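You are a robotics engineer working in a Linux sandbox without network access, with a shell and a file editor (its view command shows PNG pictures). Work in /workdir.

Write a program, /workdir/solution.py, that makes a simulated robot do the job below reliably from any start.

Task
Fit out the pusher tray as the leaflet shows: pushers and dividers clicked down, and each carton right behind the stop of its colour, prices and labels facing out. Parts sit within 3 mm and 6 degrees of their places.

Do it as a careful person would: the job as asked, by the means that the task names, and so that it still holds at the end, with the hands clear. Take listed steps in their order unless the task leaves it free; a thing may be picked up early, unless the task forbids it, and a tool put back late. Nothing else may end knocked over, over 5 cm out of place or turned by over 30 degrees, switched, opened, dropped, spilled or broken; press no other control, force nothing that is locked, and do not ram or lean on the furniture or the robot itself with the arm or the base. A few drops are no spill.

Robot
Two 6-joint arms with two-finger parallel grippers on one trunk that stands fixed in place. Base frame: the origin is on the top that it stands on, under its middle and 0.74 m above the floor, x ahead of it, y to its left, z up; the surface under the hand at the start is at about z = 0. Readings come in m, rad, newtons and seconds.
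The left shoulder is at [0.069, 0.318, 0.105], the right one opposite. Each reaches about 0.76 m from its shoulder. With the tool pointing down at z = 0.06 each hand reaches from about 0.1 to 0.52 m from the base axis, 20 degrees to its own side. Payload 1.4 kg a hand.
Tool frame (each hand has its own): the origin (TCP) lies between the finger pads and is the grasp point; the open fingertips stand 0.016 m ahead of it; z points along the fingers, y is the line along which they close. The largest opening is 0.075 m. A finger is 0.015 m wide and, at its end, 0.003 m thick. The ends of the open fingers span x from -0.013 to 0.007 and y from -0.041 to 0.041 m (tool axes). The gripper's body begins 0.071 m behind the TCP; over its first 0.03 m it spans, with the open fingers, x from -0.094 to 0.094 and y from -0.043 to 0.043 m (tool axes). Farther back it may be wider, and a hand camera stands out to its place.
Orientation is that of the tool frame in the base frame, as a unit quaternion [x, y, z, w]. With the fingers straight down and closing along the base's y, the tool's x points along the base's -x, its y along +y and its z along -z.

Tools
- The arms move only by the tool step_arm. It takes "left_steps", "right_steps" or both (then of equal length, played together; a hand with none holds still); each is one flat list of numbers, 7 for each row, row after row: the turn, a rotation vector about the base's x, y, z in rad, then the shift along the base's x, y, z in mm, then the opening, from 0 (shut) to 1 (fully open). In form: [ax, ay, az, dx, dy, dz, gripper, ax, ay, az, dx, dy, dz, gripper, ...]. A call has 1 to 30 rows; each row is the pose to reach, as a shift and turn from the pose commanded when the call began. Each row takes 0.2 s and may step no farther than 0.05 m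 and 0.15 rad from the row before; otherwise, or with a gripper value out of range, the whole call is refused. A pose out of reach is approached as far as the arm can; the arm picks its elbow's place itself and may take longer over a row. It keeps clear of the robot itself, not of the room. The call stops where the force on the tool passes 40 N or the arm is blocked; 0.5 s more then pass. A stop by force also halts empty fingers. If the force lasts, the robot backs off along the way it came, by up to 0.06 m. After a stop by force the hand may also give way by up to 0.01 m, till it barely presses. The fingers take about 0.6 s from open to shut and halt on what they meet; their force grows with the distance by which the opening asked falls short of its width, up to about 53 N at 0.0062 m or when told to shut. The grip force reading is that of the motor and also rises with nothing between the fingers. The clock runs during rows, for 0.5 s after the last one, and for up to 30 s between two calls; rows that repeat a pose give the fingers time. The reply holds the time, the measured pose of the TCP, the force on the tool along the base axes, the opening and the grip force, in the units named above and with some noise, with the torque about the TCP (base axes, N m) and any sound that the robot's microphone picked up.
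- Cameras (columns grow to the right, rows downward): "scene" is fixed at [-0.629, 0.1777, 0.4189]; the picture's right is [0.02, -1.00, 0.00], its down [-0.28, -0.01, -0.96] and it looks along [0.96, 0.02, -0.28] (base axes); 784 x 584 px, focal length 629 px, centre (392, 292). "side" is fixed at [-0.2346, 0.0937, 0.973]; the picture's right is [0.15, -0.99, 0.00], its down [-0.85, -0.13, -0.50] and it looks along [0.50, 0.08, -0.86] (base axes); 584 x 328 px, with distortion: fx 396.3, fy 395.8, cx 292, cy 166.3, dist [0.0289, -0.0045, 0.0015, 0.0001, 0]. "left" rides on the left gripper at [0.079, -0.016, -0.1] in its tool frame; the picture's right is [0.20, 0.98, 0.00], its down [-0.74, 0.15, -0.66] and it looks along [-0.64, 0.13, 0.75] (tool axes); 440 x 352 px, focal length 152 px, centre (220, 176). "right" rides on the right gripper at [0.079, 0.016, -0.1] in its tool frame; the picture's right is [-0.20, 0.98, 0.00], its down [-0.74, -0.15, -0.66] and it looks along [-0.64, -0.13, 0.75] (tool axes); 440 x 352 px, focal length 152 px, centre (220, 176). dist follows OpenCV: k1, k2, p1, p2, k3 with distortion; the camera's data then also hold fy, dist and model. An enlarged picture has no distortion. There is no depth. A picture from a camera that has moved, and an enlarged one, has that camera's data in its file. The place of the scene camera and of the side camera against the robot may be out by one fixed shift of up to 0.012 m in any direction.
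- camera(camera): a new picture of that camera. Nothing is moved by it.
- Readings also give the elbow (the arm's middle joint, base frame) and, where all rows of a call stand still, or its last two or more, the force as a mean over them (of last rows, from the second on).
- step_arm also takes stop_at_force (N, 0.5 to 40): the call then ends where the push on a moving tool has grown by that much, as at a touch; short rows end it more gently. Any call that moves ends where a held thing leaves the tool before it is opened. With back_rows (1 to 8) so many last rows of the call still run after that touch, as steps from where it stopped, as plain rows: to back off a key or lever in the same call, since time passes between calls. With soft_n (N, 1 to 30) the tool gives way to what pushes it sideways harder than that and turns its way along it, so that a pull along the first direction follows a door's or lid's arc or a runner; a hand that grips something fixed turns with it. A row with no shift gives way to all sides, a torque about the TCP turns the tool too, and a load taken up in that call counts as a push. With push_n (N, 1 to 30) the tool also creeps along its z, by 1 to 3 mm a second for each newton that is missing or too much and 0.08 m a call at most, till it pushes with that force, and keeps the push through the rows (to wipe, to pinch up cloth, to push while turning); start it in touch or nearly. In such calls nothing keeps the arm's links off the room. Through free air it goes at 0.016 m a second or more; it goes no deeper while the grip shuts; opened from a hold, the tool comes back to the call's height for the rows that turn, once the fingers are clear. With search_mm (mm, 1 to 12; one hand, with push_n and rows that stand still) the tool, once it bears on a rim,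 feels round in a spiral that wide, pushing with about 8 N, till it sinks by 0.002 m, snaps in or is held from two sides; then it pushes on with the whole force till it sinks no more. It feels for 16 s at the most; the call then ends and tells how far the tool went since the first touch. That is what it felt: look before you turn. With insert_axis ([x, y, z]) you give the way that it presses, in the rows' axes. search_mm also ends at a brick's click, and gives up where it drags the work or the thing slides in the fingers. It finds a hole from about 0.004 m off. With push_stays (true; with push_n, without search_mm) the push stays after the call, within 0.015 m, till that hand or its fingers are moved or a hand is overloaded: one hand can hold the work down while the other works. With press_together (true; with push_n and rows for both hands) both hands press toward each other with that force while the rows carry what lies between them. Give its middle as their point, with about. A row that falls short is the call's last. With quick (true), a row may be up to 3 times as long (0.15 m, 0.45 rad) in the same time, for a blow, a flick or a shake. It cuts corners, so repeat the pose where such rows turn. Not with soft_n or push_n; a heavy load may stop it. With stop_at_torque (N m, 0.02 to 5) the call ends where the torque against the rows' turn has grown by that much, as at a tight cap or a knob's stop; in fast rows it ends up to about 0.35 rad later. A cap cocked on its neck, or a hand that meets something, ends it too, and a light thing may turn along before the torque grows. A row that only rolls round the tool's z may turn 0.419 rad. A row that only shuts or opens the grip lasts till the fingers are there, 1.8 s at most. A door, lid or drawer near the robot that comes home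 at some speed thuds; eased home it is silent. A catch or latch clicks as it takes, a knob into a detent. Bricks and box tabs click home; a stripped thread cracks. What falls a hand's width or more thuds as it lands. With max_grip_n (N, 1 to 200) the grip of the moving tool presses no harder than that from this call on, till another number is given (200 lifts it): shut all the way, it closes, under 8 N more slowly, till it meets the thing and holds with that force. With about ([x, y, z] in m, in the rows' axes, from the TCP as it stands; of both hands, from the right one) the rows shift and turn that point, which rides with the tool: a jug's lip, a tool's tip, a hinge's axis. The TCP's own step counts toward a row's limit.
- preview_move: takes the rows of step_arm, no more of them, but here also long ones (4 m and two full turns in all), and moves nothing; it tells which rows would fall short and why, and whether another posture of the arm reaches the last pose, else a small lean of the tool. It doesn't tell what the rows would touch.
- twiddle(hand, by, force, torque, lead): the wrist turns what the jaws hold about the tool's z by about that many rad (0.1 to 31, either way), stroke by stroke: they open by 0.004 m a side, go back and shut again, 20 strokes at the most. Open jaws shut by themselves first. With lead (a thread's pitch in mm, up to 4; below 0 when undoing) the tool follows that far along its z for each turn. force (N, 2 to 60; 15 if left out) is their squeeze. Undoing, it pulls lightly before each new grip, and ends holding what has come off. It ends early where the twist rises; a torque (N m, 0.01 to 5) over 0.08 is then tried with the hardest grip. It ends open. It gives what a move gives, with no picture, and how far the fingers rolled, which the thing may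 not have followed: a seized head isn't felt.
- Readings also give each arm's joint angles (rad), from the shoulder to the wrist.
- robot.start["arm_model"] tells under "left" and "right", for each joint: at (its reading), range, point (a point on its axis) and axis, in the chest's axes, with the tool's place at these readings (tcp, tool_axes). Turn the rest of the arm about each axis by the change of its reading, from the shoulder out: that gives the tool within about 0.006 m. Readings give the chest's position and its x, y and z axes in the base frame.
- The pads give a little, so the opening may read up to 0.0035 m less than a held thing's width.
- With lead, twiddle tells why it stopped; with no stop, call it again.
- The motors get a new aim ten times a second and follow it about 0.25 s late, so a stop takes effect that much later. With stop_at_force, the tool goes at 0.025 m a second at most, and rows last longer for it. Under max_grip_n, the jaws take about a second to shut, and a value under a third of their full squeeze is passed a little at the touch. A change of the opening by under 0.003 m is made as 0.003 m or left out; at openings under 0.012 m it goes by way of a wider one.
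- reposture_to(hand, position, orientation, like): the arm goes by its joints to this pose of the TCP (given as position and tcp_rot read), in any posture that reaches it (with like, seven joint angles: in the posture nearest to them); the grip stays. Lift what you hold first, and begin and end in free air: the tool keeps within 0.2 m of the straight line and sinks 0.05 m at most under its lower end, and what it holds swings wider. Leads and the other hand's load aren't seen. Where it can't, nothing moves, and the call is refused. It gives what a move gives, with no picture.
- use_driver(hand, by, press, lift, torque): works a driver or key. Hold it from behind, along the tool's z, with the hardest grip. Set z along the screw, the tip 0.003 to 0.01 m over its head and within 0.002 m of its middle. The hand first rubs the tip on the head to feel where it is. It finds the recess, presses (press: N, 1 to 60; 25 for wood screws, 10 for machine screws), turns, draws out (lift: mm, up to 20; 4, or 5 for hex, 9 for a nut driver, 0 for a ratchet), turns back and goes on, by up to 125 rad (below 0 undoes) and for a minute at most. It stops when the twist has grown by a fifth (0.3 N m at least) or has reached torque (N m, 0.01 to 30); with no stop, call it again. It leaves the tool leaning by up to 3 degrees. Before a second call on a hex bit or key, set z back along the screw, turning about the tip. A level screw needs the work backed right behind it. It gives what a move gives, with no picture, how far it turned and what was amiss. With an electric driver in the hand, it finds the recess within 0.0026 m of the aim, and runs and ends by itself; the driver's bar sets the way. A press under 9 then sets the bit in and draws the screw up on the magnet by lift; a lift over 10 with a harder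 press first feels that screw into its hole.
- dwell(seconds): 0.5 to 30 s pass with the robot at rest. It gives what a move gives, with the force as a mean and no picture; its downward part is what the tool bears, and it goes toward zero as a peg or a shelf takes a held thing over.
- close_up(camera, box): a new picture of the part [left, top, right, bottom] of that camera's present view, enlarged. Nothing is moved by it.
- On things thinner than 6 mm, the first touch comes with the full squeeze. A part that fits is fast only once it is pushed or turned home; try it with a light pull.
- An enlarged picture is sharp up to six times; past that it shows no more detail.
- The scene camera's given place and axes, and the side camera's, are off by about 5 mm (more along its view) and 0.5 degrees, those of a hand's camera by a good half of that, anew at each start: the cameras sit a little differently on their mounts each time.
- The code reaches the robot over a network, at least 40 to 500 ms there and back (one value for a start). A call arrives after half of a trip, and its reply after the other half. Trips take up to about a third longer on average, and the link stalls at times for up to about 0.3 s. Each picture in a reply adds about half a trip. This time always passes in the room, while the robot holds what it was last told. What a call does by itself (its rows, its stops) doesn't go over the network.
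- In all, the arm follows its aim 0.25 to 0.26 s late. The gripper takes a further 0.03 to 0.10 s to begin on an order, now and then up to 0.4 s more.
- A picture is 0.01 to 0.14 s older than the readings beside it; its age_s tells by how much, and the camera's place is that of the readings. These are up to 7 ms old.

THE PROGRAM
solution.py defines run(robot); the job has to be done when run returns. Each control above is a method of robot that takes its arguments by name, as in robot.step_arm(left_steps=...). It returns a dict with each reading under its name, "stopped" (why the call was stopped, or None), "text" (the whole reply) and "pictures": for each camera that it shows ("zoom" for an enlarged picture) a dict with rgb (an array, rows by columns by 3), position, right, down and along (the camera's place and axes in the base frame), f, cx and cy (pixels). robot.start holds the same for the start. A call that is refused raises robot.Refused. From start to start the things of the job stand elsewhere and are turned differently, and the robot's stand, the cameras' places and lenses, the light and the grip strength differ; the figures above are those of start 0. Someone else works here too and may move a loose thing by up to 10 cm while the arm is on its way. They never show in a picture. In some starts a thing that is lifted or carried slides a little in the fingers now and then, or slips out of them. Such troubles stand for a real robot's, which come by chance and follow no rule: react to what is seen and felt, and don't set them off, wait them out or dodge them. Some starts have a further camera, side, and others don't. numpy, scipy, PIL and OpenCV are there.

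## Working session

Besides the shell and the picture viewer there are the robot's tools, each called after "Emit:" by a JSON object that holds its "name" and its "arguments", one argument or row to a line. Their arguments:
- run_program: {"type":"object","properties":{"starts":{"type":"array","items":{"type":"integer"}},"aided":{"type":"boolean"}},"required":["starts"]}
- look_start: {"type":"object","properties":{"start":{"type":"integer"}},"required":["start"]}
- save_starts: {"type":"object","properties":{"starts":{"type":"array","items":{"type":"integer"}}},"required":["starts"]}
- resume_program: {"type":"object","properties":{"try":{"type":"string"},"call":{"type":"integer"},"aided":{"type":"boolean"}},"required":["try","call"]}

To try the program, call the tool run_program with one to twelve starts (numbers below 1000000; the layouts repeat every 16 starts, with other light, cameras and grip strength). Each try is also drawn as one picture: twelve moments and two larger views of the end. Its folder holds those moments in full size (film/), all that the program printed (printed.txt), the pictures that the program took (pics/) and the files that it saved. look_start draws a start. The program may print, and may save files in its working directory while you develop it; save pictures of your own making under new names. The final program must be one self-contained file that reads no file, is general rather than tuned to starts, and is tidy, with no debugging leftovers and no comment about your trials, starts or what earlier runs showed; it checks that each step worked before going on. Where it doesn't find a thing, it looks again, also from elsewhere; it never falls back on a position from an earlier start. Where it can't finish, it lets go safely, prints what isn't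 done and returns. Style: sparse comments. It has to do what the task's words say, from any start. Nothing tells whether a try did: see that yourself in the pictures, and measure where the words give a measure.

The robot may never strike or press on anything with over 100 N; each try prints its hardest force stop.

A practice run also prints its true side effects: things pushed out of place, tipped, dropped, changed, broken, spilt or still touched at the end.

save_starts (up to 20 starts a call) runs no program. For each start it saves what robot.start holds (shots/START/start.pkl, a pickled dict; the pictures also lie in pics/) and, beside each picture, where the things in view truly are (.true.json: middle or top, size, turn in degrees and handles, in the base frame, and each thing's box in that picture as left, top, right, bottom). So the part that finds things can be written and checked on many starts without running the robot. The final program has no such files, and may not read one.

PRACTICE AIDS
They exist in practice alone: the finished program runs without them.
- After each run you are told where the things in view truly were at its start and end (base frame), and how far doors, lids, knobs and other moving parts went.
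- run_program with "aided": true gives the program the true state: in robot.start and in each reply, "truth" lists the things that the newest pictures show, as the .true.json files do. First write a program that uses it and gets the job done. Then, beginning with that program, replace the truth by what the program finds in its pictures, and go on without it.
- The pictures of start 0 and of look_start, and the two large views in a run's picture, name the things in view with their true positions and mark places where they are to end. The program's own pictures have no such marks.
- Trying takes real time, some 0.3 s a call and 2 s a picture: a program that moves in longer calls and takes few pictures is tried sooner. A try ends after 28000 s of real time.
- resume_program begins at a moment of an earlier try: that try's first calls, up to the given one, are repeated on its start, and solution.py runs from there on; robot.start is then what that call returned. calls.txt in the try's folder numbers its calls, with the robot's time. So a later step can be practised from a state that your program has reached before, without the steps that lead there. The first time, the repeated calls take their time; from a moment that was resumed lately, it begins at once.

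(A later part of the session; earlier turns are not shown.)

```bash
cd /workdir; cat src/42_kinds.py src/50_world.py src/70_job.py
```

```text
# ---------------------------------------------------------------- kinds of things

def rests_of(shape):
    """The poses in which a shape stays on a level top."""
    weights = [ConvexHull(s.corners).volume for s in shape.solids]
    centre = np.average([s.corners.mean(0) for s in shape.solids], axis=0, weights=weights)
    rests = []
    for *n, d in ConvexHull(shape.corners).equations:
        T = frame((0, 0, -d), Rotation.align_vectors([-UP], [n])[0].as_matrix())
        P, c = place(T, shape.corners), place(T, centre)
        margin = -(ConvexHull(P[P[:, 2] < 0.1 * MM, :2]).equations @ (*c[:2], 1)).max()
        if margin > 0.12 * c[2] and not any(R[2, :3] @ T[2, :3] > 0.995 for R in rests):
            rests.append(T)
    return sorted(rests, key=lambda T: -T[2, 2])


class Grasp:
    """The tool's pose on a thing, the width between the pads, their squeeze and how unwelcome the grasp is."""

    def __init__(self, G, width, squeeze, cost):
        self.G, self.width, self.squeeze, self.cost, self.mates = G, width, squeeze, cost, {}
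        self.opening, self.parting = min(OPEN, width + 0.024), min(OPEN, width + 0.011)


def pinch(point, axis, width, bite=8, squeeze=200, cost=0.0):
    """Grasps from all round a closing axis, with the fingertips so far beyond the point (mm)."""
    k = 'xyz'.index(axis)
    y, z = np.eye(3)[k], np.eye(3)[k - 1]
    G = frame(np.array(point) * MM, np.c_[np.cross(y, z), y, z])
    return [Grasp(G @ turn(y=a * DEG) @ turn(z=roll) @ shift(z=(bite - 16) * MM), width * MM, squeeze, cost)
            for a in range(0, 360, 15) for roll in (0, PI)]


class Kind:
    """A sort of thing. Its flips leave its shape as it is; its marks tell them apart."""

    def __init__(self, name, shape, stuff, axes='', rests=None, marks=None, pinches=()):
        self.name, self.shape, self.marks, self.pinches = name, shape, marks, pinches
        self.stuff = [STUFF[s] for s in stuff]
        half_turns = {a: frame(shape.middle) @ turn(**{a: PI}) @ frame(-shape.middle) for a in 'xyz'}
        self.flips = [np.eye(4)] + [half_turns[a] for a in axes]
        self.lookalikes = [half_turns[a] for a in 'xyz' if a not in axes]
        self.rests = rests or rests_of(shape)

    def distance(self, A, B):
        P = self.shape.corners
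        return min(np.linalg.norm(place(A @ F, P) - place(B, P), axis=1).max() for F in self.flips)

    def settled(self, T):
        """The nearest pose of rest."""
        m = place(T, self.shape.middle)
        R = min((R @ F for R in self.rests for F in self.flips),
                key=lambda R: np.linalg.norm(R[2, :3] - T[2, :3]) + 10 * abs(place(R, self.shape.middle)[2] - m[2]))
        R = turn(z=yaw_of(T @ inv(R))) @ R
        return shift(*(m - place(R, self.shape.middle))[:2]) @ R

    def at_rest(self, T, within=MM):
        return self.distance(self.settled(T), T) < within

    @cached_property
    def grasps(self):
        """The grasps in which only the pads touch the thing."""
        grasps = sum(self.pinches, [])
        G, width = np.array([g.G for g in grasps]), np.array([g.width for g in grasps])
        body = [(G, PALM)] + [(G @ shift(0.079, y, -0.1), CAMERA) for y in (-0.016, 0.016)]
        own = [(np.eye(4), self.shape)]
        fine = (room(fingers(G, width + 6 * MM), own) > 0.5 * MM) & (room(body, own) > 8 * MM)
        return list(itertools.compress(grasps, fine))

    @cached_property
    def probes(self):
        """Points on the thing and points just beside it."""
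        rng = np.random.default_rng(0)
        on = rng.permutation(self.shape.skin(0.007))
        off = on[rng.integers(len(on), size=3000)] + unit(rng.normal(size=(3000, 3))) * 0.018
        return on, off[self.shape.distance(off) > 0.011]

    @cached_property
    def templates(self):
        """Each pose of rest on the table with the probes in it, one of which is over the origin."""
        templates = []
        for R in self.rests:
            raised = place(R, self.shape.corners)[:, 2].min() > 0.005
            if raised or any(np.allclose((R @ F)[2], S[2], atol=0.004) for S, _, _ in templates for F in self.flips):
                continue
            on, off = (P[np.abs(P[:, 2] - 0.049) < 0.05] for P in (place(R, P) for P in self.probes))
            anchor = on[np.linalg.norm((on[:110] - on.mean(0))[:, :2], axis=1).argmin()] * (1, 1, 0)
            templates.append((shift(*-anchor) @ R, on[:110] - anchor, off[:70] - anchor))
        return templates


def marks(shape, front, back):
    """Points on both faces, their normals, and whether they are printed over; front and back take x and z in mm."""
    w, d, h = shape.corners.max(0) / MM
    x, z = np.mgrid[8 - w:w - 7.9:(w - 8) / 2, 4:h - 3:4].reshape(2, -1)
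    return (np.vstack([np.c_[x, 0 * x + y, z] for y in (-d, d)]) * MM, np.repeat([(0, -1, 0), (0, 1, 0)], len(x), 0),
            np.r_[front(x, z), back(x, z)])


def stop_kind(c):
    price = marks(STOPS[c], lambda x, z: abs(z - 31) < 9, lambda x, z: z < 0)
    side = WIDTH[c] / 2 - 9
    pinches = [pinch((x, 0, z), 'y', 4, bite, cost=abs(x) / 40 + (z != 34) / 2)
               for x in (-side, 0, side) for z, bite in ((39, 6), (34, 8), (10, 8))]
    pinches += [pinch((0, 0, 22), 'x', WIDTH[c], 2, 20, 1), pinch((0, 0, 22), 'z', 44, 2, 20, 1)]
    return Kind(c + ' stop', STOPS[c], [c], 'zxy', [shift(z=0.012)] + rests_of(STOPS[c]), price, pinches)


def carton_kind(c):
    label = marks(CARTONS[c], lambda x, z: (abs(z - 71) < 16) | (np.hypot(x, z - 33) < 0.28 * WIDTH[c]),
                  lambda x, z: abs(z - 18.5) < 13)
    pinches = [pinch((x, 0, z), 'y', 30, 8, 9, 0.1 * (x != 0)) for x, z in ((0, 77), (-9, 77), (9, 77), (0, 48), (0, 19))]
    pinches += [pinch((0, 0, z), 'x', WIDTH[c], 8, 9, (WIDTH[c] - 36) / 30) for z in (77, 48, 19)]
    return Kind(c + ' carton', CARTONS[c], [c], 'zxy', marks=label, pinches=pinches)


UPRIGHT = [np.eye(4)]
TRAY_KIND = Kind('tray', TRAY, ['dark'], rests=UPRIGHT, pinches=[pinch((x, 84.3, 21), 'y', 8, 6) for x in (-25, 9)])
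LEAFLET_KIND = Kind('leaflet', LEAFLET, ['grey', 'dark'], rests=UPRIGHT)
LEAFLET_KIND.probes = [P[P[:, 1] < 0.03] for P in LEAFLET_KIND.probes]  # what is behind it can't be seen
HOLDER_KIND = Kind('stop holder', HOLDER, ['wood'], 'z', UPRIGHT)
PUSHER_KIND = Kind('pusher', PUSHER, ['grey', 'dark'], pinches=[
    pinch((0, 65, 20), 'x', 25), pinch((0, 70, 23), 'x', 25, cost=0.6), pinch((0, -45, 5), 'x', 28, 3, cost=3), pinch((0, 0, 5), 'x', 28, 3, cost=3),
    pinch((0, -45, 5), 'z', 10, 6, cost=2), pinch((0, 0, 5), 'z', 10, 6, cost=2)])
DIVIDER_KIND = Kind('divider', DIVIDER, ['grey'], 'z', pinches=[
    *(pinch((0, y, 34), 'x', 3, cost=(y / 50) ** 2) for y in (-60, -25, 0, 25, 60)),
    *(pinch((0, y, 26), 'z', 52, 5, 25, 1 + (y / 50) ** 2) for y in (-40, 0, 40))])
STOP_KINDS = {c: stop_kind(c) for c in LANES}
CARTON_KINDS = {c: carton_kind(c) for c in LANES}


# ---------------------------------------------------------------- the table and what stands on it

CRUISE = 0.13
CANOPY = Shape([box(-170, 170, -150, 140, 0, 350)])


class Thing:
    """A thing of the job: not found, resting at a spot, held by an arm or fitted into the tray."""

    def __init__(self, kind):
        self.kind, self.shape, self.name = kind, kind.shape, kind.name
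        self.spot = self.arm = self.grasp = self.grip = self.seat = self.last = self.home = None
        self.failures, self.presses_due, self.clicked, self.given_up = [], [], False, False
        self.match, self.doubts = 0.0, 0

    @property
    def T(self):
        if self.arm:
            return self.arm.tool() @ self.grip
        if self.seat:
            return self.spot.T @ self.seat.at
        return self.spot and self.spot.T

    def take(self, arm, grasp, grip):
        self.leave(None)
        self.arm, self.grasp, self.grip, arm.load = arm, grasp, grip, self
        self.match, self.doubts = 0.0, 0

    def regrip(self, T):
        """Notes where the held thing is in the tool's frame."""
        self.grip, self.grasp = T, Grasp(inv(T), self.grasp.width, self.grasp.squeeze, 0.0)

    def leave(self, spot, seat=None):
        if self.T is not None:
            self.last = self.T
        if self.arm:
            self.arm.load = None
        self.arm, self.spot, self.seat, self.given_up = None, spot, seat, False


class World:
    """What is known of the things, and how the arms get about among them."""

    def __init__(self, robot):
        self.robot = robot
        self.arms = [Arm(robot, side) for side in ('left', 'right')]
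        kinds = [TRAY_KIND, LEAFLET_KIND, HOLDER_KIND, *CARTON_KINDS.values(), *STOP_KINDS.values()]
        self.things = [Thing(kind) for kind in kinds + 3 * [PUSHER_KIND] + 4 * [DIVIDER_KIND]]
        self.tray, self.leaflet, self.holder = self.things[:3]
        self.bounds, self.floor, self.table = [], 0.1, None

    def other(self, arm):
        return self.arms[arm is self.arms[0]]

    def scene(self, *but):
        return [(t.T, t.shape) for t in self.things if t.T is not None and t not in but]

    def fixtures(self, but=None):
        return self.bounds + MAST + [(frame(arm.foot), ARM_FOOT) for arm in self.arms if arm is not but]

    def space(self, arm, but=None, parked=False):
        """What the arm has to keep clear of, with the other arm as it stands or parked."""
        other, load = self.other(arm), arm.load is not but and arm.load
        body = other.body(self.rest_posture(other), OPEN) if parked else other.body(other.q, other.gap)
        return Space(arm, self.scene(but, arm.load, self.leaflet) + self.fixtures(arm) + body,
                     load and (load.grip, load.shape), self.floor)

    def free_spots(self, thing, count):
        """Upright poses, well clear of all else, on the part of the table that is known to be there."""
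        low, high = self.table.min_bound, self.table.max_bound
        X = np.array([flat(*p) for p in np.random.default_rng(0).uniform((*low, 0), (*high, 2 * PI), (20 * count, 3))])
        corners = carried(X, thing.shape.corners)[..., :2]
        X = X[(corners @ self.table.equations[:, :2].T + self.table.equations[:, 2]).max((1, 2)) < 0]
        return X[room([(X, thing.shape)], self.scene(thing) + self.fixtures()) >= AMPLE][:count]

    def rest_posture(self, arm):
        side = np.sign(arm.foot[1])
        Q = np.array([(side * a, -0.62 - back, 1.95 + back, 1.42, PI / 2, 0)
                      for back in (0, 0.25, 0.45) for a in (1.0, 0.5, 1.6, 2.2, 0)] + [(side * 2.5, 0, 1.5, 1.35, PI / 2, 0)])
        body = arm.body(Q, OPEN) + ([(arm.tool(Q) @ arm.load.grip, arm.load.shape)] if arm.load else [])
        over_tray = room(body, [(self.tray.T, CANOPY)] if self.tray.spot else [])
        return Q[(np.minimum(room(body, self.bounds + MAST), 0.025) + 0.1 * over_tray).argmax()]

    def travel(self, arm, q, opening=None):
        space, gap = self.space(arm), max(arm.gap, opening or 0)
        high = min(CRUISE, *space.height(np.array([arm.aim, q]))) - 0.024
        for floor, search in ((high, Route.direct), (0, Route.direct), (high, Route.roundabout)):
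            space.floor = max(floor, self.floor)
            waypoints = search(Route(space, arm.aim, q, gap))
            if waypoints:
                return arm.move(waypoints + [q], opening)
        raise NoWay(f'no free way for the {arm.side} arm')

    def ladder(self, arm, T, gap):
        """Postures straight up from a tool pose, to above all that stands on the table if the arm gets there."""
        poses = shifted(T, np.arange(0, 0.17, 0.016)[:, None] * UP)
        Q, space = arm.leaning(poses, poses[:, :3, 3]), self.space(arm)
        fine = slack(Q) > -0.4
        Q[1:] = Q[1:].clip(np.maximum(LOW, (-9, -9, BEND + 0.3, -9, -9, -9)) + 0.01, HIGH - 0.01)
        clear = space.clearance(Q, gap, True)
        fine &= clear > np.minimum(0.012, np.maximum.accumulate(clear) - 3 * MM)
        fine[1:] &= space.height(Q[:-1]) < CRUISE
        fine[0] = True
        return list(Q[np.logical_and.accumulate(fine)])

    def descend(self, arm, T, opening=None):
        self.park(self.other(arm))
        rungs = self.ladder(arm, T, opening or arm.gap)
        self.travel(arm, rungs[-1], opening)
        if len(rungs) > 1:
            arm.move(rungs[-2::-1] + rungs[:1])

    def ascend(self, arm):
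        rungs = self.ladder(arm, arm.tool(arm.aim), arm.gap)
        if len(rungs) > 1:
            arm.move(rungs[1:])

    def park(self, arm):
        q = self.rest_posture(arm)
        if np.abs(arm.aim - q).max() > 0.1:
            self.ascend(arm)
            self.travel(arm, q)


# ---------------------------------------------------------------- the job

class Job(Hands):
    stage = 0

    def free(self, seats):
        return [seat for seat in seats if not any(t.seat is seat for t in self.things)]

    def hindrance(self, thing, seat, seats):
        """How hard the seats of other kinds are to get at with this one filled."""
        spot, total = thing.spot, 0.0
        thing.spot, thing.seat = self.tray.spot, seat
        for other in seats:
            if other.kind is not thing.kind:
                later = next(t for t in self.things if t.kind is other.kind)
                total += min(Planner(self, later, [other]).ends[1].min(), 30)
        thing.spot, thing.seat = spot, None
        return total

    def cheapest(self, seats, most=np.inf):
        """The cost of the best plan for one of the seats, its thing and the seats open to that."""
        best = most, None, None
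        for thing in self.things:
            goals = [seat for seat in seats if seat.kind is thing.kind]
            if goals and thing.spot and not thing.seat:
                in_the_way = self.on_tray(thing) or not thing.kind.at_rest(thing.T)
                extra = self.hindrance(thing, goals[0], seats) / 2 - 25 * in_the_way
                plan = Planner(self, thing, goals).search(best[0] - extra)
                if plan:
                    best = plan[0] + extra, thing, goals
        return best

    def choose(self, seats):
        """The next thing to move and where to: into the tray, or out of the way of what is to go there."""
        cost, *choice = self.cheapest(seats)
        wanted = [t for t in self.loose() if any(seat.kind is t.kind for seat in seats)]
        P = np.array([t.T[:3, 3] for t in wanted] + [(self.tray.T @ seat.at)[:3, 3] for seat in seats])
        for blocker in self.loose(P, 0.16) if cost > 8 else ():
            if blocker.kind in CARTON_KINDS.values() or blocker.kind is DIVIDER_KIND:
                spot, blocker.spot = blocker.spot, None
                relieved = self.cheapest(seats, min(cost, 30) - 3.5)
                blocker.spot = spot
                if relieved[1]:
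                    spots = self.free_spots(blocker, 400)
                    away = cdist(spots[:, :3, 3], np.vstack([P, self.tray.T[:3, 3]])).min(1) > 0.22
                    spots = spots[away][np.argsort(np.linalg.norm((spots[away] - spot.T)[:, :3, 3], axis=1))[:24]]
                    plan = len(spots) and Planner(self, blocker, list(spots)).search(cost - relieved[0])
                    if plan:
                        cost, choice = relieved[0] + max(plan[0], 3.5), (blocker, list(spots))
        if not choice[0]:
            self.forget(wanted + self.missing())
            raise Stuck('no way was found to fit the next part')
        return choice

    def carry(self, thing, goals):
        for _ in range(8):
            plan = Planner(self, thing, goals).search()
            if not plan:
                raise Trouble(f'no way was found for the {thing.name}')
            _, ((arm, grasp, X, how), *rest), skew = plan
            log('STEP', thing.name, 'held' if thing.arm else thing.T[:3, 3] * 1e3, '%.1f' % plan[0], show(plan[1]), round(skew / DEG))  #D
            step = how if thing.arm else 'pick'
            hold = rest[0][:2] if step == 'air' else (arm, grasp)
            try:
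                if step == 'pick':
                    self.pick(thing, arm, grasp, skew)
                elif step == 'air':
                    self.hand_over(thing, X, *hold)
                elif step == 'table':
                    self.put(thing, X)
                else:
                    return Fitting(self, thing, step, X).run()
            except Trouble:
                thing.failures += [(*hold, step)] * (thing.T is not None)
                if thing.arm and isinstance(step, Seat):
                    self.forget(self.missing())
                raise
            if not (rest or thing.arm):
                return
            checkpoint(self)  #D

    def recover(self):
        for arm in self.arms:
            if arm.load:
                arm.send([arm.aim] * 3, 0.0)
                if not arm.holds(arm.load.grasp):
                    arm.load.leave(None)
            elif arm.gap > arm.opening + 1.5 * MM:
                arm.part(min(OPEN, arm.gap + 0.011))
            self.ascend(arm)

    def set_aside(self, thing):
        rest = thing.kind.rests[-1] if thing.kind in STOP_KINDS.values() else np.eye(4)
        self.carry(thing, [thing.home] * (thing.home is not None) + list(self.free_spots(thing, 30) @ rest))

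    def check_front(self):
        """Looks over the stops and the cartons that are in the tray."""
        things = [t for t in self.things if t.seat and not t.seat.buttons]
        if things:
            shots = self.aligned(self.inspect(np.vstack([place(t.T, t.shape.corners) for t in things]), 2), self.tray.T)
            for thing in things:
                self.check_seat(thing, shots)

    def advance(self):
        """Does the next thing that is to be done. False when there is none."""
        held = [t for t in self.things if t.arm]
        unclicked = [t for t in self.things if t.seat and t.seat.buttons and (t.presses_due or not t.clicked)]
        stage, seats = next(((k, free) for k, free in enumerate(map(self.free, STAGES)) if free), (len(STAGES), []))
        if held:
            goals = [seat for seat in seats if seat.kind is held[0].kind]
            if goals and not unclicked and not self.lost() and Planner(self, held[0], goals).search():
                self.carry(held[0], goals)
            else:
                self.set_aside(held[0])
        elif unclicked and unclicked[0].presses_due:
            self.press(unclicked[0])
        elif unclicked:
            unclicked[0].leave(Spot(unclicked[0].T))
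            raise Trouble(f'the {unclicked[0].name} does not click')
        elif self.may_slide:
            self.slide_tray()
        else:
            if stage > self.stage:
                self.check_front()
            self.stage = stage
            if not seats:
                return False
            self.seek()
            self.carry(*self.choose(seats))
            adjust(self.arms, self.sightings)
        return True

    def let_go(self, arm):
        """Puts down what the arm still holds; failing that, lowers it where it is until it bears on something."""
        with suppress(Trouble):
            self.set_aside(arm.load)
        with suppress(Trouble):
            while arm.load and self.space(arm).height(arm.q[None])[0] > 2 * MM:
                arm.creep_to(shift(z=-0.01) @ arm.tool())
        if arm.load:
            arm.load.leave(None)
            self.withdraw(arm, min(OPEN, arm.gap + 0.02))

    def work(self):
        setbacks, shaken = 0, False
        while setbacks < 30:
            checkpoint(self)  #D
            try:
                if shaken:
                    self.recover()
                shaken = False
                if self.table is None:
                    self.survey()
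                elif not self.advance():
                    break
            except (Trouble, self.robot.Refused) as trouble:
                print(f'Trying again: {trouble}.')
                log('TROUBLE', trouble); halt(self)  #D
                setbacks, shaken = setbacks + (8 if isinstance(trouble, Stuck) else 1), True

    def finish(self):
        for arm in self.arms:
            with suppress(Trouble, self.robot.Refused):
                if arm.load:
                    self.let_go(arm)
                self.park(arm)
        left = [seat.kind.name for seats in STAGES for seat in self.free(seats)]
        print('Not in the tray: ' + ', '.join(left) + '.' if left else 'All parts are in the tray.')


def run(robot):
    job = Job(robot)
    try:
        job.work()
    finally:
        job.finish()
```

```bash
cd /workdir; cat src/55_plan.py src/40_space.py
```

```text
# ---------------------------------------------------------------- choosing grasps

class Seat:
    """A place in the tray, the offsets by which a part comes in, the points where it is pressed to click, the height up
    to which it has to stay upright and how far off it may look (mm); and how hard the hand that holds it pushes (N)."""

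    def __init__(self, kind, at, entry, push=0, buttons=(), upright=30, play=5):
        self.kind, self.at, self.push = kind, shift(*np.array(at) * MM), push
        self.upright, self.play = upright * MM, play * MM
        self.entry, self.buttons = ([shift(*np.array(p) * MM) for p in points] for points in (entry, buttons))
        passed = [blend(*self.entry[-2:], t) for t in (0.33, 0.67)] if len(entry) > 2 else []
        self.path = [np.eye(4), *self.entry, *passed, shift(z=0.04)]

    def posture(self, arm, S, E, G):
        X = S @ E
        return arm.leaning(X @ G, X[:3, 3]) if E[2, 3] > self.upright else arm.joints(X @ G)


def stages():
    walls, lanes = lane_places()
    return [[Seat(PUSHER_KIND, (x, 0, FLOOR), [(0, 0, 16)], 8, [(0, -12, 10), (0, -68, 10), (0, 67, 34), (0, -12, 10)])
             for x in lanes],
            [Seat(DIVIDER_KIND, (x, 0, FLOOR), [(aside, 0, 82), (0, 0, 16)], 35, [(0, y, 52) for y in (0, -62, 62, 0)])
             for x, aside in zip(walls, (-5, 2, 2, 0))],
            [Seat(STOP_KINDS[c], (x, -90.7, FLOOR), [(0, -10, 34), (0, 0, 21)], 11, play=3.5)
             for x, c in zip(lanes, LANES)],
            [Seat(CARTON_KINDS[c], (x, -73, 22.3), [(0, 30, 49), (0, 30, 34), (0, 2.5, 6)], upright=50, play=2.9)
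             for x, c in zip(lanes, LANES)]]


STAGES = stages()
DONE, ONWARD = -2, -1


def levelled(T, gap, skew=0.0):
    """Tool poses raised off the table and, unless they slant much, set to close level (or at a skew); the direction
    from which each is approached; and whether it can be used."""
    slanted = np.abs(T[..., 2, 1:2]) > 0.25
    y = unit(T[..., :3, 1] * np.where(slanted, 1, (1, 1, 0)) + (1e-6, 0, 0))
    x = unit(np.cross(y, T[..., :3, 2]) + (0, 1e-6, 0))
    way = unit(UP - y * y[..., 2:])
    if skew:
        axis = np.cross(y, UP)
        x, y = (v * np.cos(skew) + np.cross(axis, v) * np.sin(skew)
                + axis * (axis * v).sum(-1, keepdims=True) * (1 - np.cos(skew)) for v in (x, y))
    L = T.copy()
    L[..., :3, :3] = np.stack([x, y, np.cross(x, y)], -1)
    L = shifted(L, 8 * MM * (T - L)[..., :3, 2])
    lift = np.maximum(0, -carried(L, np.array([(-0.011, 0, 0.016), (0.007, 0, 0.016)]))[..., 2].min(-1))
    L = shifted(L, lift[..., None] * UP)
    return L, way, (lift < 7 * MM) & (L[..., 2, 2] < -0.2) & (lowest(fingers(L, gap)) > -0.5 * MM)


def widened(opening, skew):
    return np.minimum(OPEN, opening + 0.028 * abs(skew))


def strain(arm, Q, grace=0.0):
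    """What the first of the postures costs, with all of them within the joints' range."""
    margin = slack(Q) + grace
    tool = forward(Q[0])[3][..., 2, :3]
    cost = 2 * (1 - margin[0] / 0.25).clip(0) ** 2 + (1 - margin.min(0) / 0.06).clip(0)
    cost += 0.8 * (1 + tool[..., 2]) + 1.5 * (tool @ arm.mount[:3, 2] + 0.7).clip(0)
    return np.where(margin.min(0) > 0.02, cost, np.inf)


class Planner:
    """Finds the cheapest chain of grasps that takes a thing to a goal, by way of the table or from hand to hand.

    A hold is an arm with a grasp. The goals are seats, or poses on the table."""

    def __init__(self, world, thing, goals):
        self.world, self.thing, self.goals = world, thing, goals
        self.grasps = thing.kind.grasps + ([thing.grasp] if thing.arm else [])
        self.G, self.opening, self.parting, self.cost = (
            np.array([getattr(g, name) for g in self.grasps]) for name in ('G', 'opening', 'parting', 'cost'))
        self.grace = np.array([bool(thing.arm) and g is thing.grasp for g in self.grasps])
        self.holds = list(itertools.product(world.arms, self.grasps))
        self.spaces = {arm: world.space(arm, thing, parked=True) for arm in world.arms}
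        self.checked = set()

    def penalty(self, step):
        """What earlier failures of a step add to the cost of each hold."""
        total = np.zeros((2, len(self.grasps)))
        for arm, grasp, failed in self.thing.failures:
            D = inv(grasp.G) @ self.G
            alike = (np.linalg.norm(D[:, :3, 3], axis=1) < 0.012) & (D.trace(0, 1, 2) > 3.96)
            total[self.world.arms.index(arm)] += 2.5 * alike * (failed == step)
        return total.ravel()

    def tightness(self, arm, Q, gap, cost, least, ample):
        """Adds to the costs for postures that come close to something."""
        i = np.flatnonzero(np.isfinite(cost))
        if len(i):
            clear = self.spaces[arm].clearance(Q[:, i].reshape(-1, 6), np.tile(gap[i], len(Q)), True)
            clear = clear.reshape(len(Q), -1).min(0) + 2 * MM * self.grace[i]
            cost[i] += np.where(clear > least, 4 * (1 - clear / ample).clip(0) ** 2, np.inf)
        return cost

    def on_table(self, arm, X, skew=0.0, k=slice(None)):
        T, way, fine = levelled(X @ self.G[k], widened(self.opening[k], skew), skew)
        low, near, high = (shifted(T, d) for d in (0.003 * way, 0.03 * way, 0.03 * way + 0.04 * UP))
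        Q = np.array([arm.joints(low), arm.joints(near), arm.leaning(high, high[..., :3, 3])])
        return Q, np.where(fine, strain(arm, Q) + self.cost[k] + 4 * (1 - way[..., 2]), np.inf)

    def in_air(self, arm, X, k=slice(None)):
        Q = np.array([arm.joints(X @ self.G[k] @ shift(z=-back)) for back in (0, 0.03, 0.07)])
        margin = slack(Q).min(0)
        cost = 2 * (1 - margin / 0.3).clip(0) ** 2 + 0.5 * (1 + (X @ self.G[k])[..., 2, 2])
        return Q, np.where(margin > 0.08, cost + self.cost[k], np.inf)

    def table_cost(self, arm, X, skew=0.0):
        Q, cost = self.on_table(arm, X, skew)
        return self.tightness(arm, Q, widened(self.opening, skew), cost + abs(skew) * 4, 2 * MM, 15 * MM)

    @cached_property
    def picks(self):
        """What it costs to pick the thing up with each hold, and the skew for it. A standing divider gives way."""
        X = self.thing.T
        skews = np.array([0, -12, 12, -24, 24, -36, 36] if self.thing.kind is DIVIDER_KIND and X[2, 2] > 0.98 else [0]) * DEG
        cost = np.array([np.concatenate([self.table_cost(arm, X, skew) for arm in self.world.arms]) for skew in skews])
        return cost.min(0) + self.penalty('pick'), skews[cost.argmin(0)]

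    def seat_cost(self, arm, S, seat, flip):
        G = flip @ self.G
        Q = np.array([seat.posture(arm, S, E, G) for E in seat.path])
        cost = np.where(levelled(S @ G, self.parting)[2], strain(arm, Q, 0.02 * self.grace) + self.cost, np.inf)
        return self.tightness(arm, Q, self.parting, cost, 0.5 * MM, 8 * MM)

    @cached_property
    def ends(self):
        """The ways to finish as (the thing's pose, how), and what each costs with each hold."""
        kind, ends, costs = self.thing.kind, [], []
        for goal in self.goals:
            for F in kind.flips[:2 if kind is DIVIDER_KIND else 1]:
                seat = isinstance(goal, Seat)
                X = self.world.tray.T @ goal.at if seat else goal
                ends.append((X @ F, goal if seat else 'table'))
                costs.append(np.concatenate([self.seat_cost(arm, X, goal, F) if seat else self.table_cost(arm, X @ F)
                                             for arm in self.world.arms]) + self.penalty(ends[-1][1]))
        return ends, np.array(costs)

    @cached_property
    def stations(self):
        """Poses for a change of grasp, whether each is in the air, and what each costs with each hold."""
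        world, rng = self.world, np.random.default_rng(len(self.thing.failures))
        spots = world.free_spots(self.thing, 300) if self.thing.kind not in STOP_KINDS.values() else np.zeros((0, 4, 4))
        P = rng.uniform((0.14, -0.15, 0.17), (0.42, 0.2, 0.34), (3000, 3))
        P = P[np.min([shape.distance(place(inv(T), P)) for T, shape in world.fixtures()], axis=0) > 0.12][:1200]
        air = np.array([frame(p, R) for p, R in zip(P, Rotation.random(len(P), rng).as_matrix())])
        air = air @ frame(-self.thing.shape.middle)
        cost = [np.vstack([way(arm, X)[1] + toll for way, poses, toll in ((self.on_table, spots, 1.5), (self.in_air, air, 3))
                           for X in np.array_split(poses[:, None], 80)]) for arm in world.arms]
        aloft = np.arange(len(cost[0])) >= len(spots)
        penalty = np.where(aloft[:, None], self.penalty('air'), self.penalty('table'))
        return np.concatenate([spots, air]), aloft, np.hstack(cost) + penalty

    def fellows(self, n):
        """The holds that can take the thing from hold n in the air."""
        arm, grasp = self.holds[n]
        other = self.world.other(arm)
        if arm not in grasp.mates:
            count, hand = len(self.thing.kind.grasps), arm.hand(grasp.G, grasp.parting)
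            grasp.mates[arm] = room(other.hand(self.G[:count], self.opening[:count]), hand, 3) > 7 * MM
        mates = np.append(grasp.mates[arm], False)[:len(self.grasps)]
        return np.concatenate([mates & (a is other) for a in self.world.arms])

    def posture(self, s, n):
        X, aloft, _ = self.stations
        arm, grasp = self.holds[n]
        return (self.in_air if aloft[s] else self.on_table)(arm, X[s], k=n % len(self.grasps))[0], grasp.opening

    def works(self, s, n, m):
        """Checks a change from hold n to hold m; what fails is struck from the costs."""
        _, aloft, cost = self.stations
        for k in (n, m):
            if (s, k) not in self.checked and cost[s, k] < np.inf:
                self.checked.add((s, k))
                if self.spaces[self.holds[k][0]].clearance(*self.posture(s, k), True).min() < 0.016:
                    cost[s, k] = np.inf
            if cost[s, k] == np.inf:
                return False
        for j, k in ((n, m), (m, n)) if aloft[s] else ():
            (Q, gap), other = self.posture(s, k), self.holds[k][0]
            if Space(self.holds[j][0], other.body(Q[0], gap)).clearance(*self.posture(s, j)).min() < 4 * MM:
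                cost[s, m] = np.inf
                return False
        return True

    def search(self, most=np.inf):
        """The plan's cost and its steps as (arm, grasp, pose at which it ends, how), or None."""
        thing, (ends, finish) = self.thing, self.ends
        if thing.arm:
            begin = np.array([0 if hold == (thing.arm, thing.grasp) else np.inf for hold in self.holds])
        else:
            begin = self.picks[0]
        last = finish.min(0)
        guess = np.minimum(last, last.min() + 3)
        heap = sorted((c + guess[n], c, n, -1, -1) for n, c in enumerate(begin) if c + guess[n] < np.inf)
        reached, checks = {}, 0

        def offer(n, targets):
            _, aloft, cost = self.stations
            s = np.flatnonzero(cost[:, n] < np.inf)
            total = cost[s, n, None] + cost[np.ix_(s, targets)]
            total[np.ix_(aloft[s], ~self.fellows(n)[targets])] = np.inf
            for k in np.flatnonzero(total.min(0, initial=np.inf) < np.inf):
                c = reached[n][0] + total[:, k].min()
                heapq.heappush(heap, (c + guess[targets[k]], c, targets[k], n, s[total[:, k].argmin()]))

        while heap and heap[0][0] < most and checks < 600:
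            _, c, m, n, s = heapq.heappop(heap)
            if m == DONE:
                steps = [(*self.holds[n], *ends[finish[:, n].argmin()])]
                while reached[n][1] >= 0:
                    _, n, s = reached[n]
                    steps.insert(0, (*self.holds[n], self.stations[0][s], 'air' if self.stations[1][s] else 'table'))
                return c, steps, 0.0 if thing.arm else self.picks[1][n]
            if m == ONWARD:
                offer(n, [k for k in range(len(self.holds)) if k not in reached])
            elif m not in reached:
                checks += n >= 0
                if n >= 0 and not self.works(s, n, m):
                    offer(n, [m])
                    continue
                reached[m] = c, n, s
                heapq.heappush(heap, (c + last[m], c + last[m], DONE, m, -1))
                heapq.heappush(heap, (c + last.min() + 3, c, ONWARD, m, -1))
        return None


# ---------------------------------------------------------------- keeping clear

AMPLE = 0.03


def room(movers, obstacles, stride=1):
    """The least room between moving shapes [(poses, shape)] and fixed ones [(pose, shape)], for each pose."""
    least = np.full(len(movers[0][0]), AMPLE)
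    if not obstacles:
        return least
    if len(least) > 400:
        return np.concatenate([room([(poses[k:k + 400], shape) for poses, shape in movers], obstacles, stride)
                               for k in range(0, len(least), 400)])
    middles = np.array([place(T, shape.middle) for T, shape in obstacles])
    radii = np.array([shape.radius for _, shape in obstacles])
    for poses, shape in movers:
        P = carried(poses, shape.middle[None])[:, 0]
        near = cdist(middles, P) < radii[:, None] + shape.radius + AMPLE
        for k in np.flatnonzero(near.any(1)):
            back, other = inv(obstacles[k][0]), obstacles[k][1]
            i = np.flatnonzero(near[k])
            i = i[other.distance(place(back, P[i])) < shape.radius + least[i]]
            if len(i):
                M = (back @ poses[i])[:, :3].swapaxes(0, 1).astype(np.float32)
                X = M[..., :3] @ shape.points[::stride].T + M[..., 3:]
                d = (np.abs(X - other.middle[:, None, None]) - other.half[:, None, None]).max(0)
                close = d < least[i, None]
                d[close] = other.distance(X[:, close].T)
                least[i] = np.minimum(least[i], d.min(1))
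    return least


def lowest(movers):
    return np.min([carried(poses, shape.corners)[..., 2].min(-1) for poses, shape in movers], axis=0)


class Space:
    """What one arm has to keep clear of; its load is (pose in the tool's frame, shape)."""

    def __init__(self, arm, obstacles, load=None, floor=0.0):
        self.arm, self.obstacles, self.load, self.floor = arm, obstacles, load, floor

    def hand(self, body):
        return body[:4] + ([(body[2][0] @ self.load[0], self.load[1])] if self.load else [])

    def height(self, Q):
        return lowest(self.hand(self.arm.body(Q, self.arm.gap)))

    def clearance(self, Q, gap, grazing=False):
        """The room in each posture; grazing lets the fingers and the load touch the table."""
        body = self.arm.body(Q, gap)
        hand, links = self.hand(body), body[4:]
        back = inv(links[0][0])
        own = np.minimum(room(hand, [(frame(self.arm.foot), ARM_FOOT)]),
                         room([(back @ T, shape) for T, shape in hand], [(np.eye(4), LINKS[0])]))
        return np.min([room(hand, self.obstacles), room(links, self.obstacles) - 5 * MM, own - 7 * MM,
                       lowest(hand[2:4] if grazing else hand) - self.floor], axis=0)


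class Route:
    """A search for a free way between two postures. Near them it may be as tight as they are themselves."""

    WEIGHTS = np.array([1.5, 1, 1, 0.8, 0.7, 0.4])

    def __init__(self, space, start, goal, gap):
        self.space, self.gap, self.ends = space, gap, np.array([start, goal])
        self.least = space.clearance(self.ends, gap)
        self.rng = np.random.default_rng(1)

    def line(self, a, b):
        return np.linspace(a, b, int(np.abs(a - b) @ self.WEIGHTS / 0.06) + 4)

    def clear(self, Q, margin):
        ease = self.least[:, None] - 2 * MM + 0.03 * np.abs(Q - self.ends[:, None]).sum(2)
        return self.space.clearance(Q, self.gap) >= np.minimum(margin, ease.min(0))

    def passable(self, a, b, margin):
        Q = self.line(a, b)
        return all(self.clear(Q[k::4], margin).all() for k in (2, 0, 1, 3))

    def direct(self):
        """Waypoints that stay near the straight way, or None."""
        nodes, passes = self.ends, {}
        for margin, count in ((0.022, 0), (0.022, 40), (0.018, 80), (0.012, 120), (np.clip(self.least.min() - MM, 0.004, 0.008), 0)):
            t = self.rng.uniform(-0.4, 1.4, (4 * count, 1)).clip(0, 1)
            Q = nodes[0] + t * (nodes[1] - nodes[0]) + self.rng.normal(size=(len(t), 6)) * self.rng.uniform(0.03, 0.5, t.shape)
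            Q[:, 1] -= self.rng.uniform(0, 0.6, len(Q))
            Q = Q[slack(Q) > 0.05][:count]
            if len(Q):
                nodes = np.vstack([nodes, Q[self.space.clearance(Q, self.gap) > margin]])
            cost = cdist(nodes * self.WEIGHTS, nodes * self.WEIGHTS) + 0.2
            for _ in range(60):
                path = shortest(cost, 0, 1)
                if not path:
                    break
                for i, j in zip(path, path[1:]):
                    if (i, j, margin) not in passes:
                        passes[i, j, margin] = passes[j, i, margin] = self.passable(nodes[i], nodes[j], margin)
                    if not passes[i, j, margin]:
                        cost[i, j] = cost[j, i] = 0
                        break
                else:
                    return list(nodes[path[1:]])
        return None

    def grow(self, tree, target, margin):
        """Extends the nearest of a tree's paths toward a posture, as far as the way is free."""
        path = min(tree, key=lambda path: np.abs(path[-1] - target) @ self.WEIGHTS)
        Q = self.line(path[-1], target)
        n = next((k for k in range(1, len(Q), 6) if not self.clear(Q[k:k + 6], margin).all()), len(Q))
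        if n > 1:
            tree.append(path + [Q[n - 1]])
        return tree[-1] if n > 1 else path

    def roundabout(self, margin=0.014):
        """Waypoints found by growing a tree from each end until they meet, or None."""
        trees, targets = [[[q]] for q in self.ends], self.rng.uniform(LOW, HIGH, (4000, 6))
        for k, target in enumerate(targets[(slack(targets) > 0.05) & (forward(targets)[3][:, 2, 3] < 0.4)]):
            one = self.grow(trees[k % 2], target, margin)
            two = self.grow(trees[1 - k % 2], one[-1], margin)
            if np.allclose(one[-1], two[-1]):
                path = (one + two[-2::-1])[::-1 if k % 2 else 1]
                for i in range(len(path)):
                    ahead = [j for j in range(i + 2, len(path)) if self.passable(path[i], path[j], margin)]
                    del path[i + 1:max(ahead, default=0)]
                return path[1:]
        return None


def shortest(cost, start, goal):
    before = dijkstra(cost, indices=start, return_predecessors=True)[1]
    path = [goal]
    while before[path[0]] >= 0:
        path.insert(0, before[path[0]])
    return path if path[0] == start else None
```

```bash
cd /workdir; cat dev/e3.py; cat dev/dbg.py dev/r0.py; ls runs/028_start67/pics | tail -30; grep -n "" runs/028_start67/log.txt | sed -n '/w52/,$p' | head -60
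```

```text
TRUTH = [None]
class Counted2(Counted):
    def __getattr__(s, n):
        g = Counted.__getattr__(s, n)
        def f(**k):
            o = g(**k)
            if n == 'camera' and o.get('truth'): TRUTH[0] = o['truth']
            return o
        return f
def rub(arm, T, push=4.0, rows=12, size=1.0):
    q = arm.joints(T) - push * arm.give(UP)
    path = np.vstack([np.linspace(arm.aim, q, rows - 3)[1:], [q] * 4])
    arm.send([*path + np.outer(np.resize(SHAKE, rows), STICTION) * size, q])
def state(F, tag):
    X = inv(F.S) @ F.thing.T @ inv(F.flip)
    log('    .', tag, offset(np.eye(4), X) * U, 'h %.1f' % ((F.arm.tool() - F.over(np.eye(4)))[2, 3] * 1e3), F.S[:3, :3].T @ F.arm.force)
    return (F.arm.tool() - F.over(np.eye(4)))[2, 3]
def vA(F, B):
    B = B @ shift(y=-0.7 * MM); F.line_up(B @ shift(z=.016), 1.2 * MM); state(F, 'start')
    F.arm.creep(F.over(B @ shift(z=-MM))); state(F, 'down')
def vB(F, B):
    B = B @ shift(y=-0.7 * MM); F.line_up(B @ shift(z=.016), 1.2 * MM); state(F, 'start')
    F.arm.creep(F.over(B @ shift(z=2 * MM))); h = state(F, 'down')
    for x, y in [(0, 0), (0, -4), (0, 4), (2.5, 0), (-2.5, 0), (0, -5), (0, 3)]:
        if h < 3.5 * MM: break
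        rub(F.arm, F.over(B @ shift(x * MM, y * MM, min(h, .0097)))); h = state(F, 'rub %.1f %.1f' % (x, y))
def vC(F, B):
    s = 1 if (F.flip @ inv(F.thing.grip))[1, 3] > -0.01 else -1
    tip = turn(x=s * 2.2 * DEG)
    F.line_up(B @ shift(0, s * 2.5 * MM, .018) @ tip, 1.2 * MM); state(F, 'start')
    F.arm.creep(F.over(B @ shift(0, s * 2.5 * MM, .005) @ tip)); h = state(F, 'down')
    rub(F.arm, F.over(B @ shift(0, -s * 5 * MM, .0065) @ tip), 3.0); h = state(F, 'slide')
    F.arm.creep(F.over(B @ shift(0, -s * 2 * MM, -MM))); h = state(F, 'level')
    for x in (2.5, -2.5):
        if h < 3.5 * MM: break
        rub(F.arm, F.over(B @ shift(x * MM, -s * 4 * MM, min(h, .0097)))); h = state(F, 'rub %.1f' % x)
def vD(F, B):
    arm = F.arm; B = B @ shift(y=-0.7 * MM); F.line_up(B @ shift(z=.016), 1.2 * MM); state(F, 'start')
    arm.creep(F.over(B @ shift(z=6 * MM))); h = state(F, 'down')
    rng = np.random.default_rng(CALLS[0])
    for rep in range(2):
        k = np.arange(28); size = np.minimum(1, (k + 1) / 10) * (1 + .6 * rep)
        Q = np.array([arm.joints(F.over(B @ shift(1.8 * a * MM * np.sin(2 * PI * i / 9.3), -3.5 * a * MM * np.sin(2 * PI * i / 14), .007))) for i, a in zip(k, size)])
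        Q = Q - 3 * arm.give(UP) + 1.3 * np.outer(np.resize(SHAKE, 28), STICTION) * np.repeat(rng.choice([-1, 1], (7, 6)), 4, 0)
        arm.send([*Q, arm.joints(F.over(B @ shift(z=.007))) - 3 * arm.give(UP)]); h = state(F, 'jig')
        if h < 3.5 * MM: break
def trials(F):
    arm, thing = F.arm, F.thing; rng = np.random.default_rng(int(os.getcwd().split('start')[-1]))
    for E in F.seat.entry[:-1]:
        F.line_up(E, 2 * MM); arm.creep_to(F.over(F.seat.entry[-1]))
    n = 0
    while time.time() - T0 < LIMIT:
        b = rng.uniform(-1, 1, 3) * (1.0, 2.0, 0.25); B = flat(b[0] * MM, b[1] * MM, b[2] * DEG)
        for v in rng.permutation(VARIANTS):
            t = time.time(); arm.heard = set(); log('TRIAL', v.__name__, b, 'grip', (F.flip @ inv(thing.grip))[:3, 3] * 1e3)
            try:
                v(F, B); t = time.time() - t; h = state(F, 'end'); F.look()
                ends = place(inv(F.S) @ thing.T @ inv(F.flip), [(0, -.085, 0), (0, .085, 0)])[:, 2] * 1e3
                c = min((x for x in TRUTH[0] if thing.name in x['name']), key=lambda x: np.linalg.norm(np.array(x['centre']) - thing.T[:3, 3]))
                log('RESULT', v.__name__, b, 'h %.1f' % (h * 1e3), 'ends', ends, 'true', c['centre'][2], c['tilt'], arm.heard, '%.0f s' % t)
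                if arm.snapped: raise Halt()
                arm.creep(F.over(F.seat.entry[-1]))
            except Trouble as e:
                log('TROUBLE', e); n += 1
                if n > 4 or not arm.load: raise Halt()
                arm.relax(); arm.creep(shift(z=.012) @ arm.tool())
    raise Halt()
def run(robot):
    robot = Counted2(robot); job = Job(robot); Fitting.insert = trials
    start = int(os.getcwd().split('start')[-1]); seats = [STAGES[a][b] for a, b in PLAN[start]]
    for _ in range(6):
        try:
            if job.table is None: job.survey()
            job.seek(); held = [t for t in job.things if t.arm]
            job.carry(*((held[0], seats) if held else job.choose(seats)))
        except Trouble as e:
            log('TROUBLE', e); job.recover()
        except Halt: break
import pickle, time, os, json
np.set_printoptions(linewidth=200, suppress=True, precision=1)
U = np.array([1e3] * 3 + [1 / DEG] * 3)
T0 = time.time(); CALLS = [0]; TROUBLES = [0]; MAXTROUBLE = 99; STOP = [lambda job: False]
class Halt(Exception): pass
def log(*a):
    with open('log.txt', 'a') as f: print('%4d c%d' % (time.time() - T0, CALLS[0]), *a, file=f)
def log_reply(arm, reply):
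    with open('rec.txt', 'a') as f: print(CALLS[0], int(arm.side == 'left'), *np.round(np.r_[arm.aim, arm.q, arm.force, reply[arm.side + '_wrist_torque']], 5), file=f)
    extra = ' '.join(l for l in reply['text'].split('\n') if not l.startswith(tuple(k for k in reply if k != 'text') + ('chest', 'left_', 'right_')))
    if reply['stopped'] or extra.strip() or 'short' in reply['text'] or 'reach' in reply['text']: log('   reply', arm.side, arm.force, reply['stopped'], extra[:400], ' '.join(l for l in reply['text'].split('\n') if 'reach' in l)[:300])
def show(steps):
    return ' '.join('%s[%s w%.0f t%.0f]%s'%(a.side[0],','.join('%.0f'%v for v in g.G[:3,3]*1e3),g.width*1e3,np.arccos(-g.G[2,2])/DEG,h if isinstance(h,str) else '') for a,g,X,h in steps)
def keep(name, shot, fit):
    os.makedirs('fits', exist_ok=True); ims = []
    for p in [p for s in (shot if isinstance(shot, list) else [shot]) for p in s.pictures]:
        im = cv2.resize(p.rgb.clip(0, 255).astype('u1'), (550, 440), interpolation=cv2.INTER_CUBIC); k = 550 / p.size[0]
        for e in fit.edges:
            if e.pic is p:
                for u, d, w, sc in zip(e.found - e.miss[:, None] * e.normal, e.miss, e.clear, e.scale):
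                    cv2.circle(im, tuple(np.round((u * k - .5) * 8).astype(int)), 9, (0, 255, 0) if abs(d) < np.hypot(.8, .00035 * sc) and w > 0 else (255, 0, 0), -1, cv2.LINE_AA, 3)
        ims.append(im)
    if ims: cv2.imwrite('fits/%04d_%s%d.jpg' % (CALLS[0], name, len(os.listdir('fits'))), np.hstack(ims)[..., ::-1])
def halt(job):
    TROUBLES[0] += 1
    if TROUBLES[0] > MAXTROUBLE: raise Halt()
class Counted:
    def __init__(s, r): s.r, s.start, s.Refused = r, r.start, r.Refused
    def __getattr__(s, n):
        def f(**k):
            CALLS[0] += 1; o = getattr(s.r, n)(**k)
            if n == 'camera' and o.get('truth'):
                with open('truth.jsonl', 'a') as g: print(json.dumps([CALLS[0], [{a: b for a, b in t.items() if a in ('name', 'centre', 'yaw', 'tilt')} for t in o['truth']]]), file=g)
            return o
        return f
def singles(robot):
    D = {k: v for k, v in globals().items() if isinstance(v, (type, Kind, Shape)) and getattr(v, '__module__', '') == Kind.__module__}
    for c in LANES: D.update({'sk' + c: STOP_KINDS[c], 'ck' + c: CARTON_KINDS[c], 's' + c: STOPS[c], 'c' + c: CARTONS[c]})
    for i, st in enumerate(STAGES):
        for j, s in enumerate(st): D['seat%d%d' % (i, j)] = s
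    D['robot'] = robot; return D
def dump(obj, robot, f):
    ids = {id(v): k for k, v in singles(robot).items()}
    class P(pickle.Pickler):
        def persistent_id(s, o): return 'none' if isinstance(o, Picture) else ids.get(id(o))
    P(open(f, 'wb')).dump(obj)
def undump(f, robot):
    D = {**singles(robot), 'none': None}
    class Q(pickle.Unpickler):
        def persistent_load(s, k): return D[k]
    return Q(open(f, 'rb')).load()
def checkpoint(job):
    os.makedirs('ck', exist_ok=True); L, job.lookouts = job.lookouts, None
    dump(job, job.robot, 'ck/%d.pkl' % CALLS[0]); job.lookouts = L; log('CK')
    if STOP[0](job): raise Halt()
def restore(robot, run, call):
    import glob
    job = undump(glob.glob('/workdir/runs/%s*/ck/%d.pkl' % (run, call))[0], robot); job.lookouts = {a: lookouts(a) for a in job.arms}; CALLS[0] = call; return job
DROPS = {}
def dropping(thing, when):
    todo = DROPS.get(int(os.getcwd().split('start')[-1].split('_')[0]), []) if 'start' in os.getcwd() else []
    for d in todo:
        if d[0] in thing.name and d[1] == when:
            todo.remove(d); return True
def drop(arm):
    log('DROP', arm.load.name, arm.load.T[:3, 3] * 1e3); arm.send([arm.aim] * 4, arm.load.grasp.opening); raise Trouble('dropped on purpose')
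_pick, _fit = Hands.pick, Fitting.run
def pick2(s, thing, arm, *a):
    _pick(s, thing, arm, *a)
    if dropping(thing, 'lift'): drop(arm)
def fit2(s):
    if dropping(s.thing, 'seat'):
        s.hands.descend(s.arm, shift(0.012, 0.01, 0.07) @ s.over(s.seat.entry[-1])); drop(s.arm)
    _fit(s)
Hands.pick, Fitting.run = pick2, fit2
def run(robot):
    robot = Counted(robot)
    job = restore(robot, *RESUME) if RESUME else Job(robot)
    try:
        job.work()
        job.finish()
    except Halt: print('halted')
    import resource; log('END', resource.getrusage(resource.RUSAGE_SELF).ru_maxrss // 1024, 'MB', '%.0f s cpu' % time.process_time())
950_left.json
950_left.png
951_zoom.json
951_zoom.png
962_left.json
962_left.png
963_zoom.json
963_zoom.png
966_left.json
966_left.png
967_zoom.json
967_zoom.png
968_zoom.json
968_zoom.png
970_left.json
970_left.png
971_zoom.json
971_zoom.png
972_zoom.json
972_zoom.png
974_left.json
974_left.png
975_zoom.json
975_zoom.png
976_zoom.json
976_zoom.png
979_left.json
979_left.png
980_zoom.json
980_zoom.png
539:4859 c879 STEP divider [580.1 227.8   7.7] 13.5 l[10,5,26 w52 t90]air r[0,-27,42 w3 t15]table l[0,-27,42 w3 t15] 0
540:4869 c883    confirm divider 0.54 72 [-4.1 -4.4  1.9  0.2 -0.3  0.3]
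541:4875 c884    settle 0 [-0.7 -0.8  1.   0.1 -0.5 -0. ] 1.4
542:4881 c885    creep [ 2.4 -0.7  7. ] [-0.5 -1.2  0.2] [-3.2  0.3 -1.2]
543:4886 c886    settle 0 [-0.5 -0.5 -1.3  0.  -0.3 -0. ] 0.8
544:4886 c886    creep [-0.5 -0.1  1.4] [ 0.  -0.3 -0. ] [-0.2  0.  -0.3]
545:4892 c887    shut gap 5.2 [-0.3 -0.2 -0.3]
546:4897 c889 TROUBLE the left hand did not get hold of the divider
547:4897 c889 CK
548:4904 c890 STEP divider [580.1 227.8   7.7] 13.9 l[11,43,26 w52 t90]air r[0,0,42 w3 t0]table l[0,-27,42 w3 t15] 0
549:4913 c894    confirm divider 0.36 139 [ -4.   -5.4 -18.6  -0.6   0.1  -0.4]
550:4913 c894 TROUBLE the divider is not where it was
551:4913 c894 CK
552:4939 c907 find 0 divider ('0.77', 320, array([561.8, 204.3,   7.7]), array([ 1. ,  0. , -0.1]))
553:4940 c907 refine divider [ 0.1  0.5  0.5  0.   0.  -0. ] 9
554:4943 c907 STEP divider [561.2 203.6   7.7] 15.2 l[10,-46,26 w52 t90]air r[0,4,41 w3 t30]table l[0,27,42 w3 t15] 0
555:4961 c911    confirm divider 0.81 174 [ 0.3 -1.5  1.3  0.1  0.7 -0. ]
556:4967 c912    settle 0 [ 3.7 -0.4  5.   0.5  0.3 -0.3] 2.6
557:4972 c913    creep [ 1.6 -0.4  4.2] [-0.5 -0.7  0.2] [-2.8 -0.3 -1. ]
558:4977 c914    settle 0 [-4.7  1.1 -4.8 -0.7 -0.5  0.1] 3.3
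559:4977 c914    creep [ 1.9 -0.5  6.5] [-0.7 -0.5  0.1] [-0.3  0.2 -0.7]
560:4982 c915    settle 0 [-3.   1.3 -4.3 -0.4 -0.6 -0.1] 2.5
561:4988 c916    shut gap 5.2 [-0.3  0.7 -0.3]
562:4993 c918 TROUBLE the left hand did not get hold of the divider
563:4993 c918 END 344 MB 101 s cpu
```

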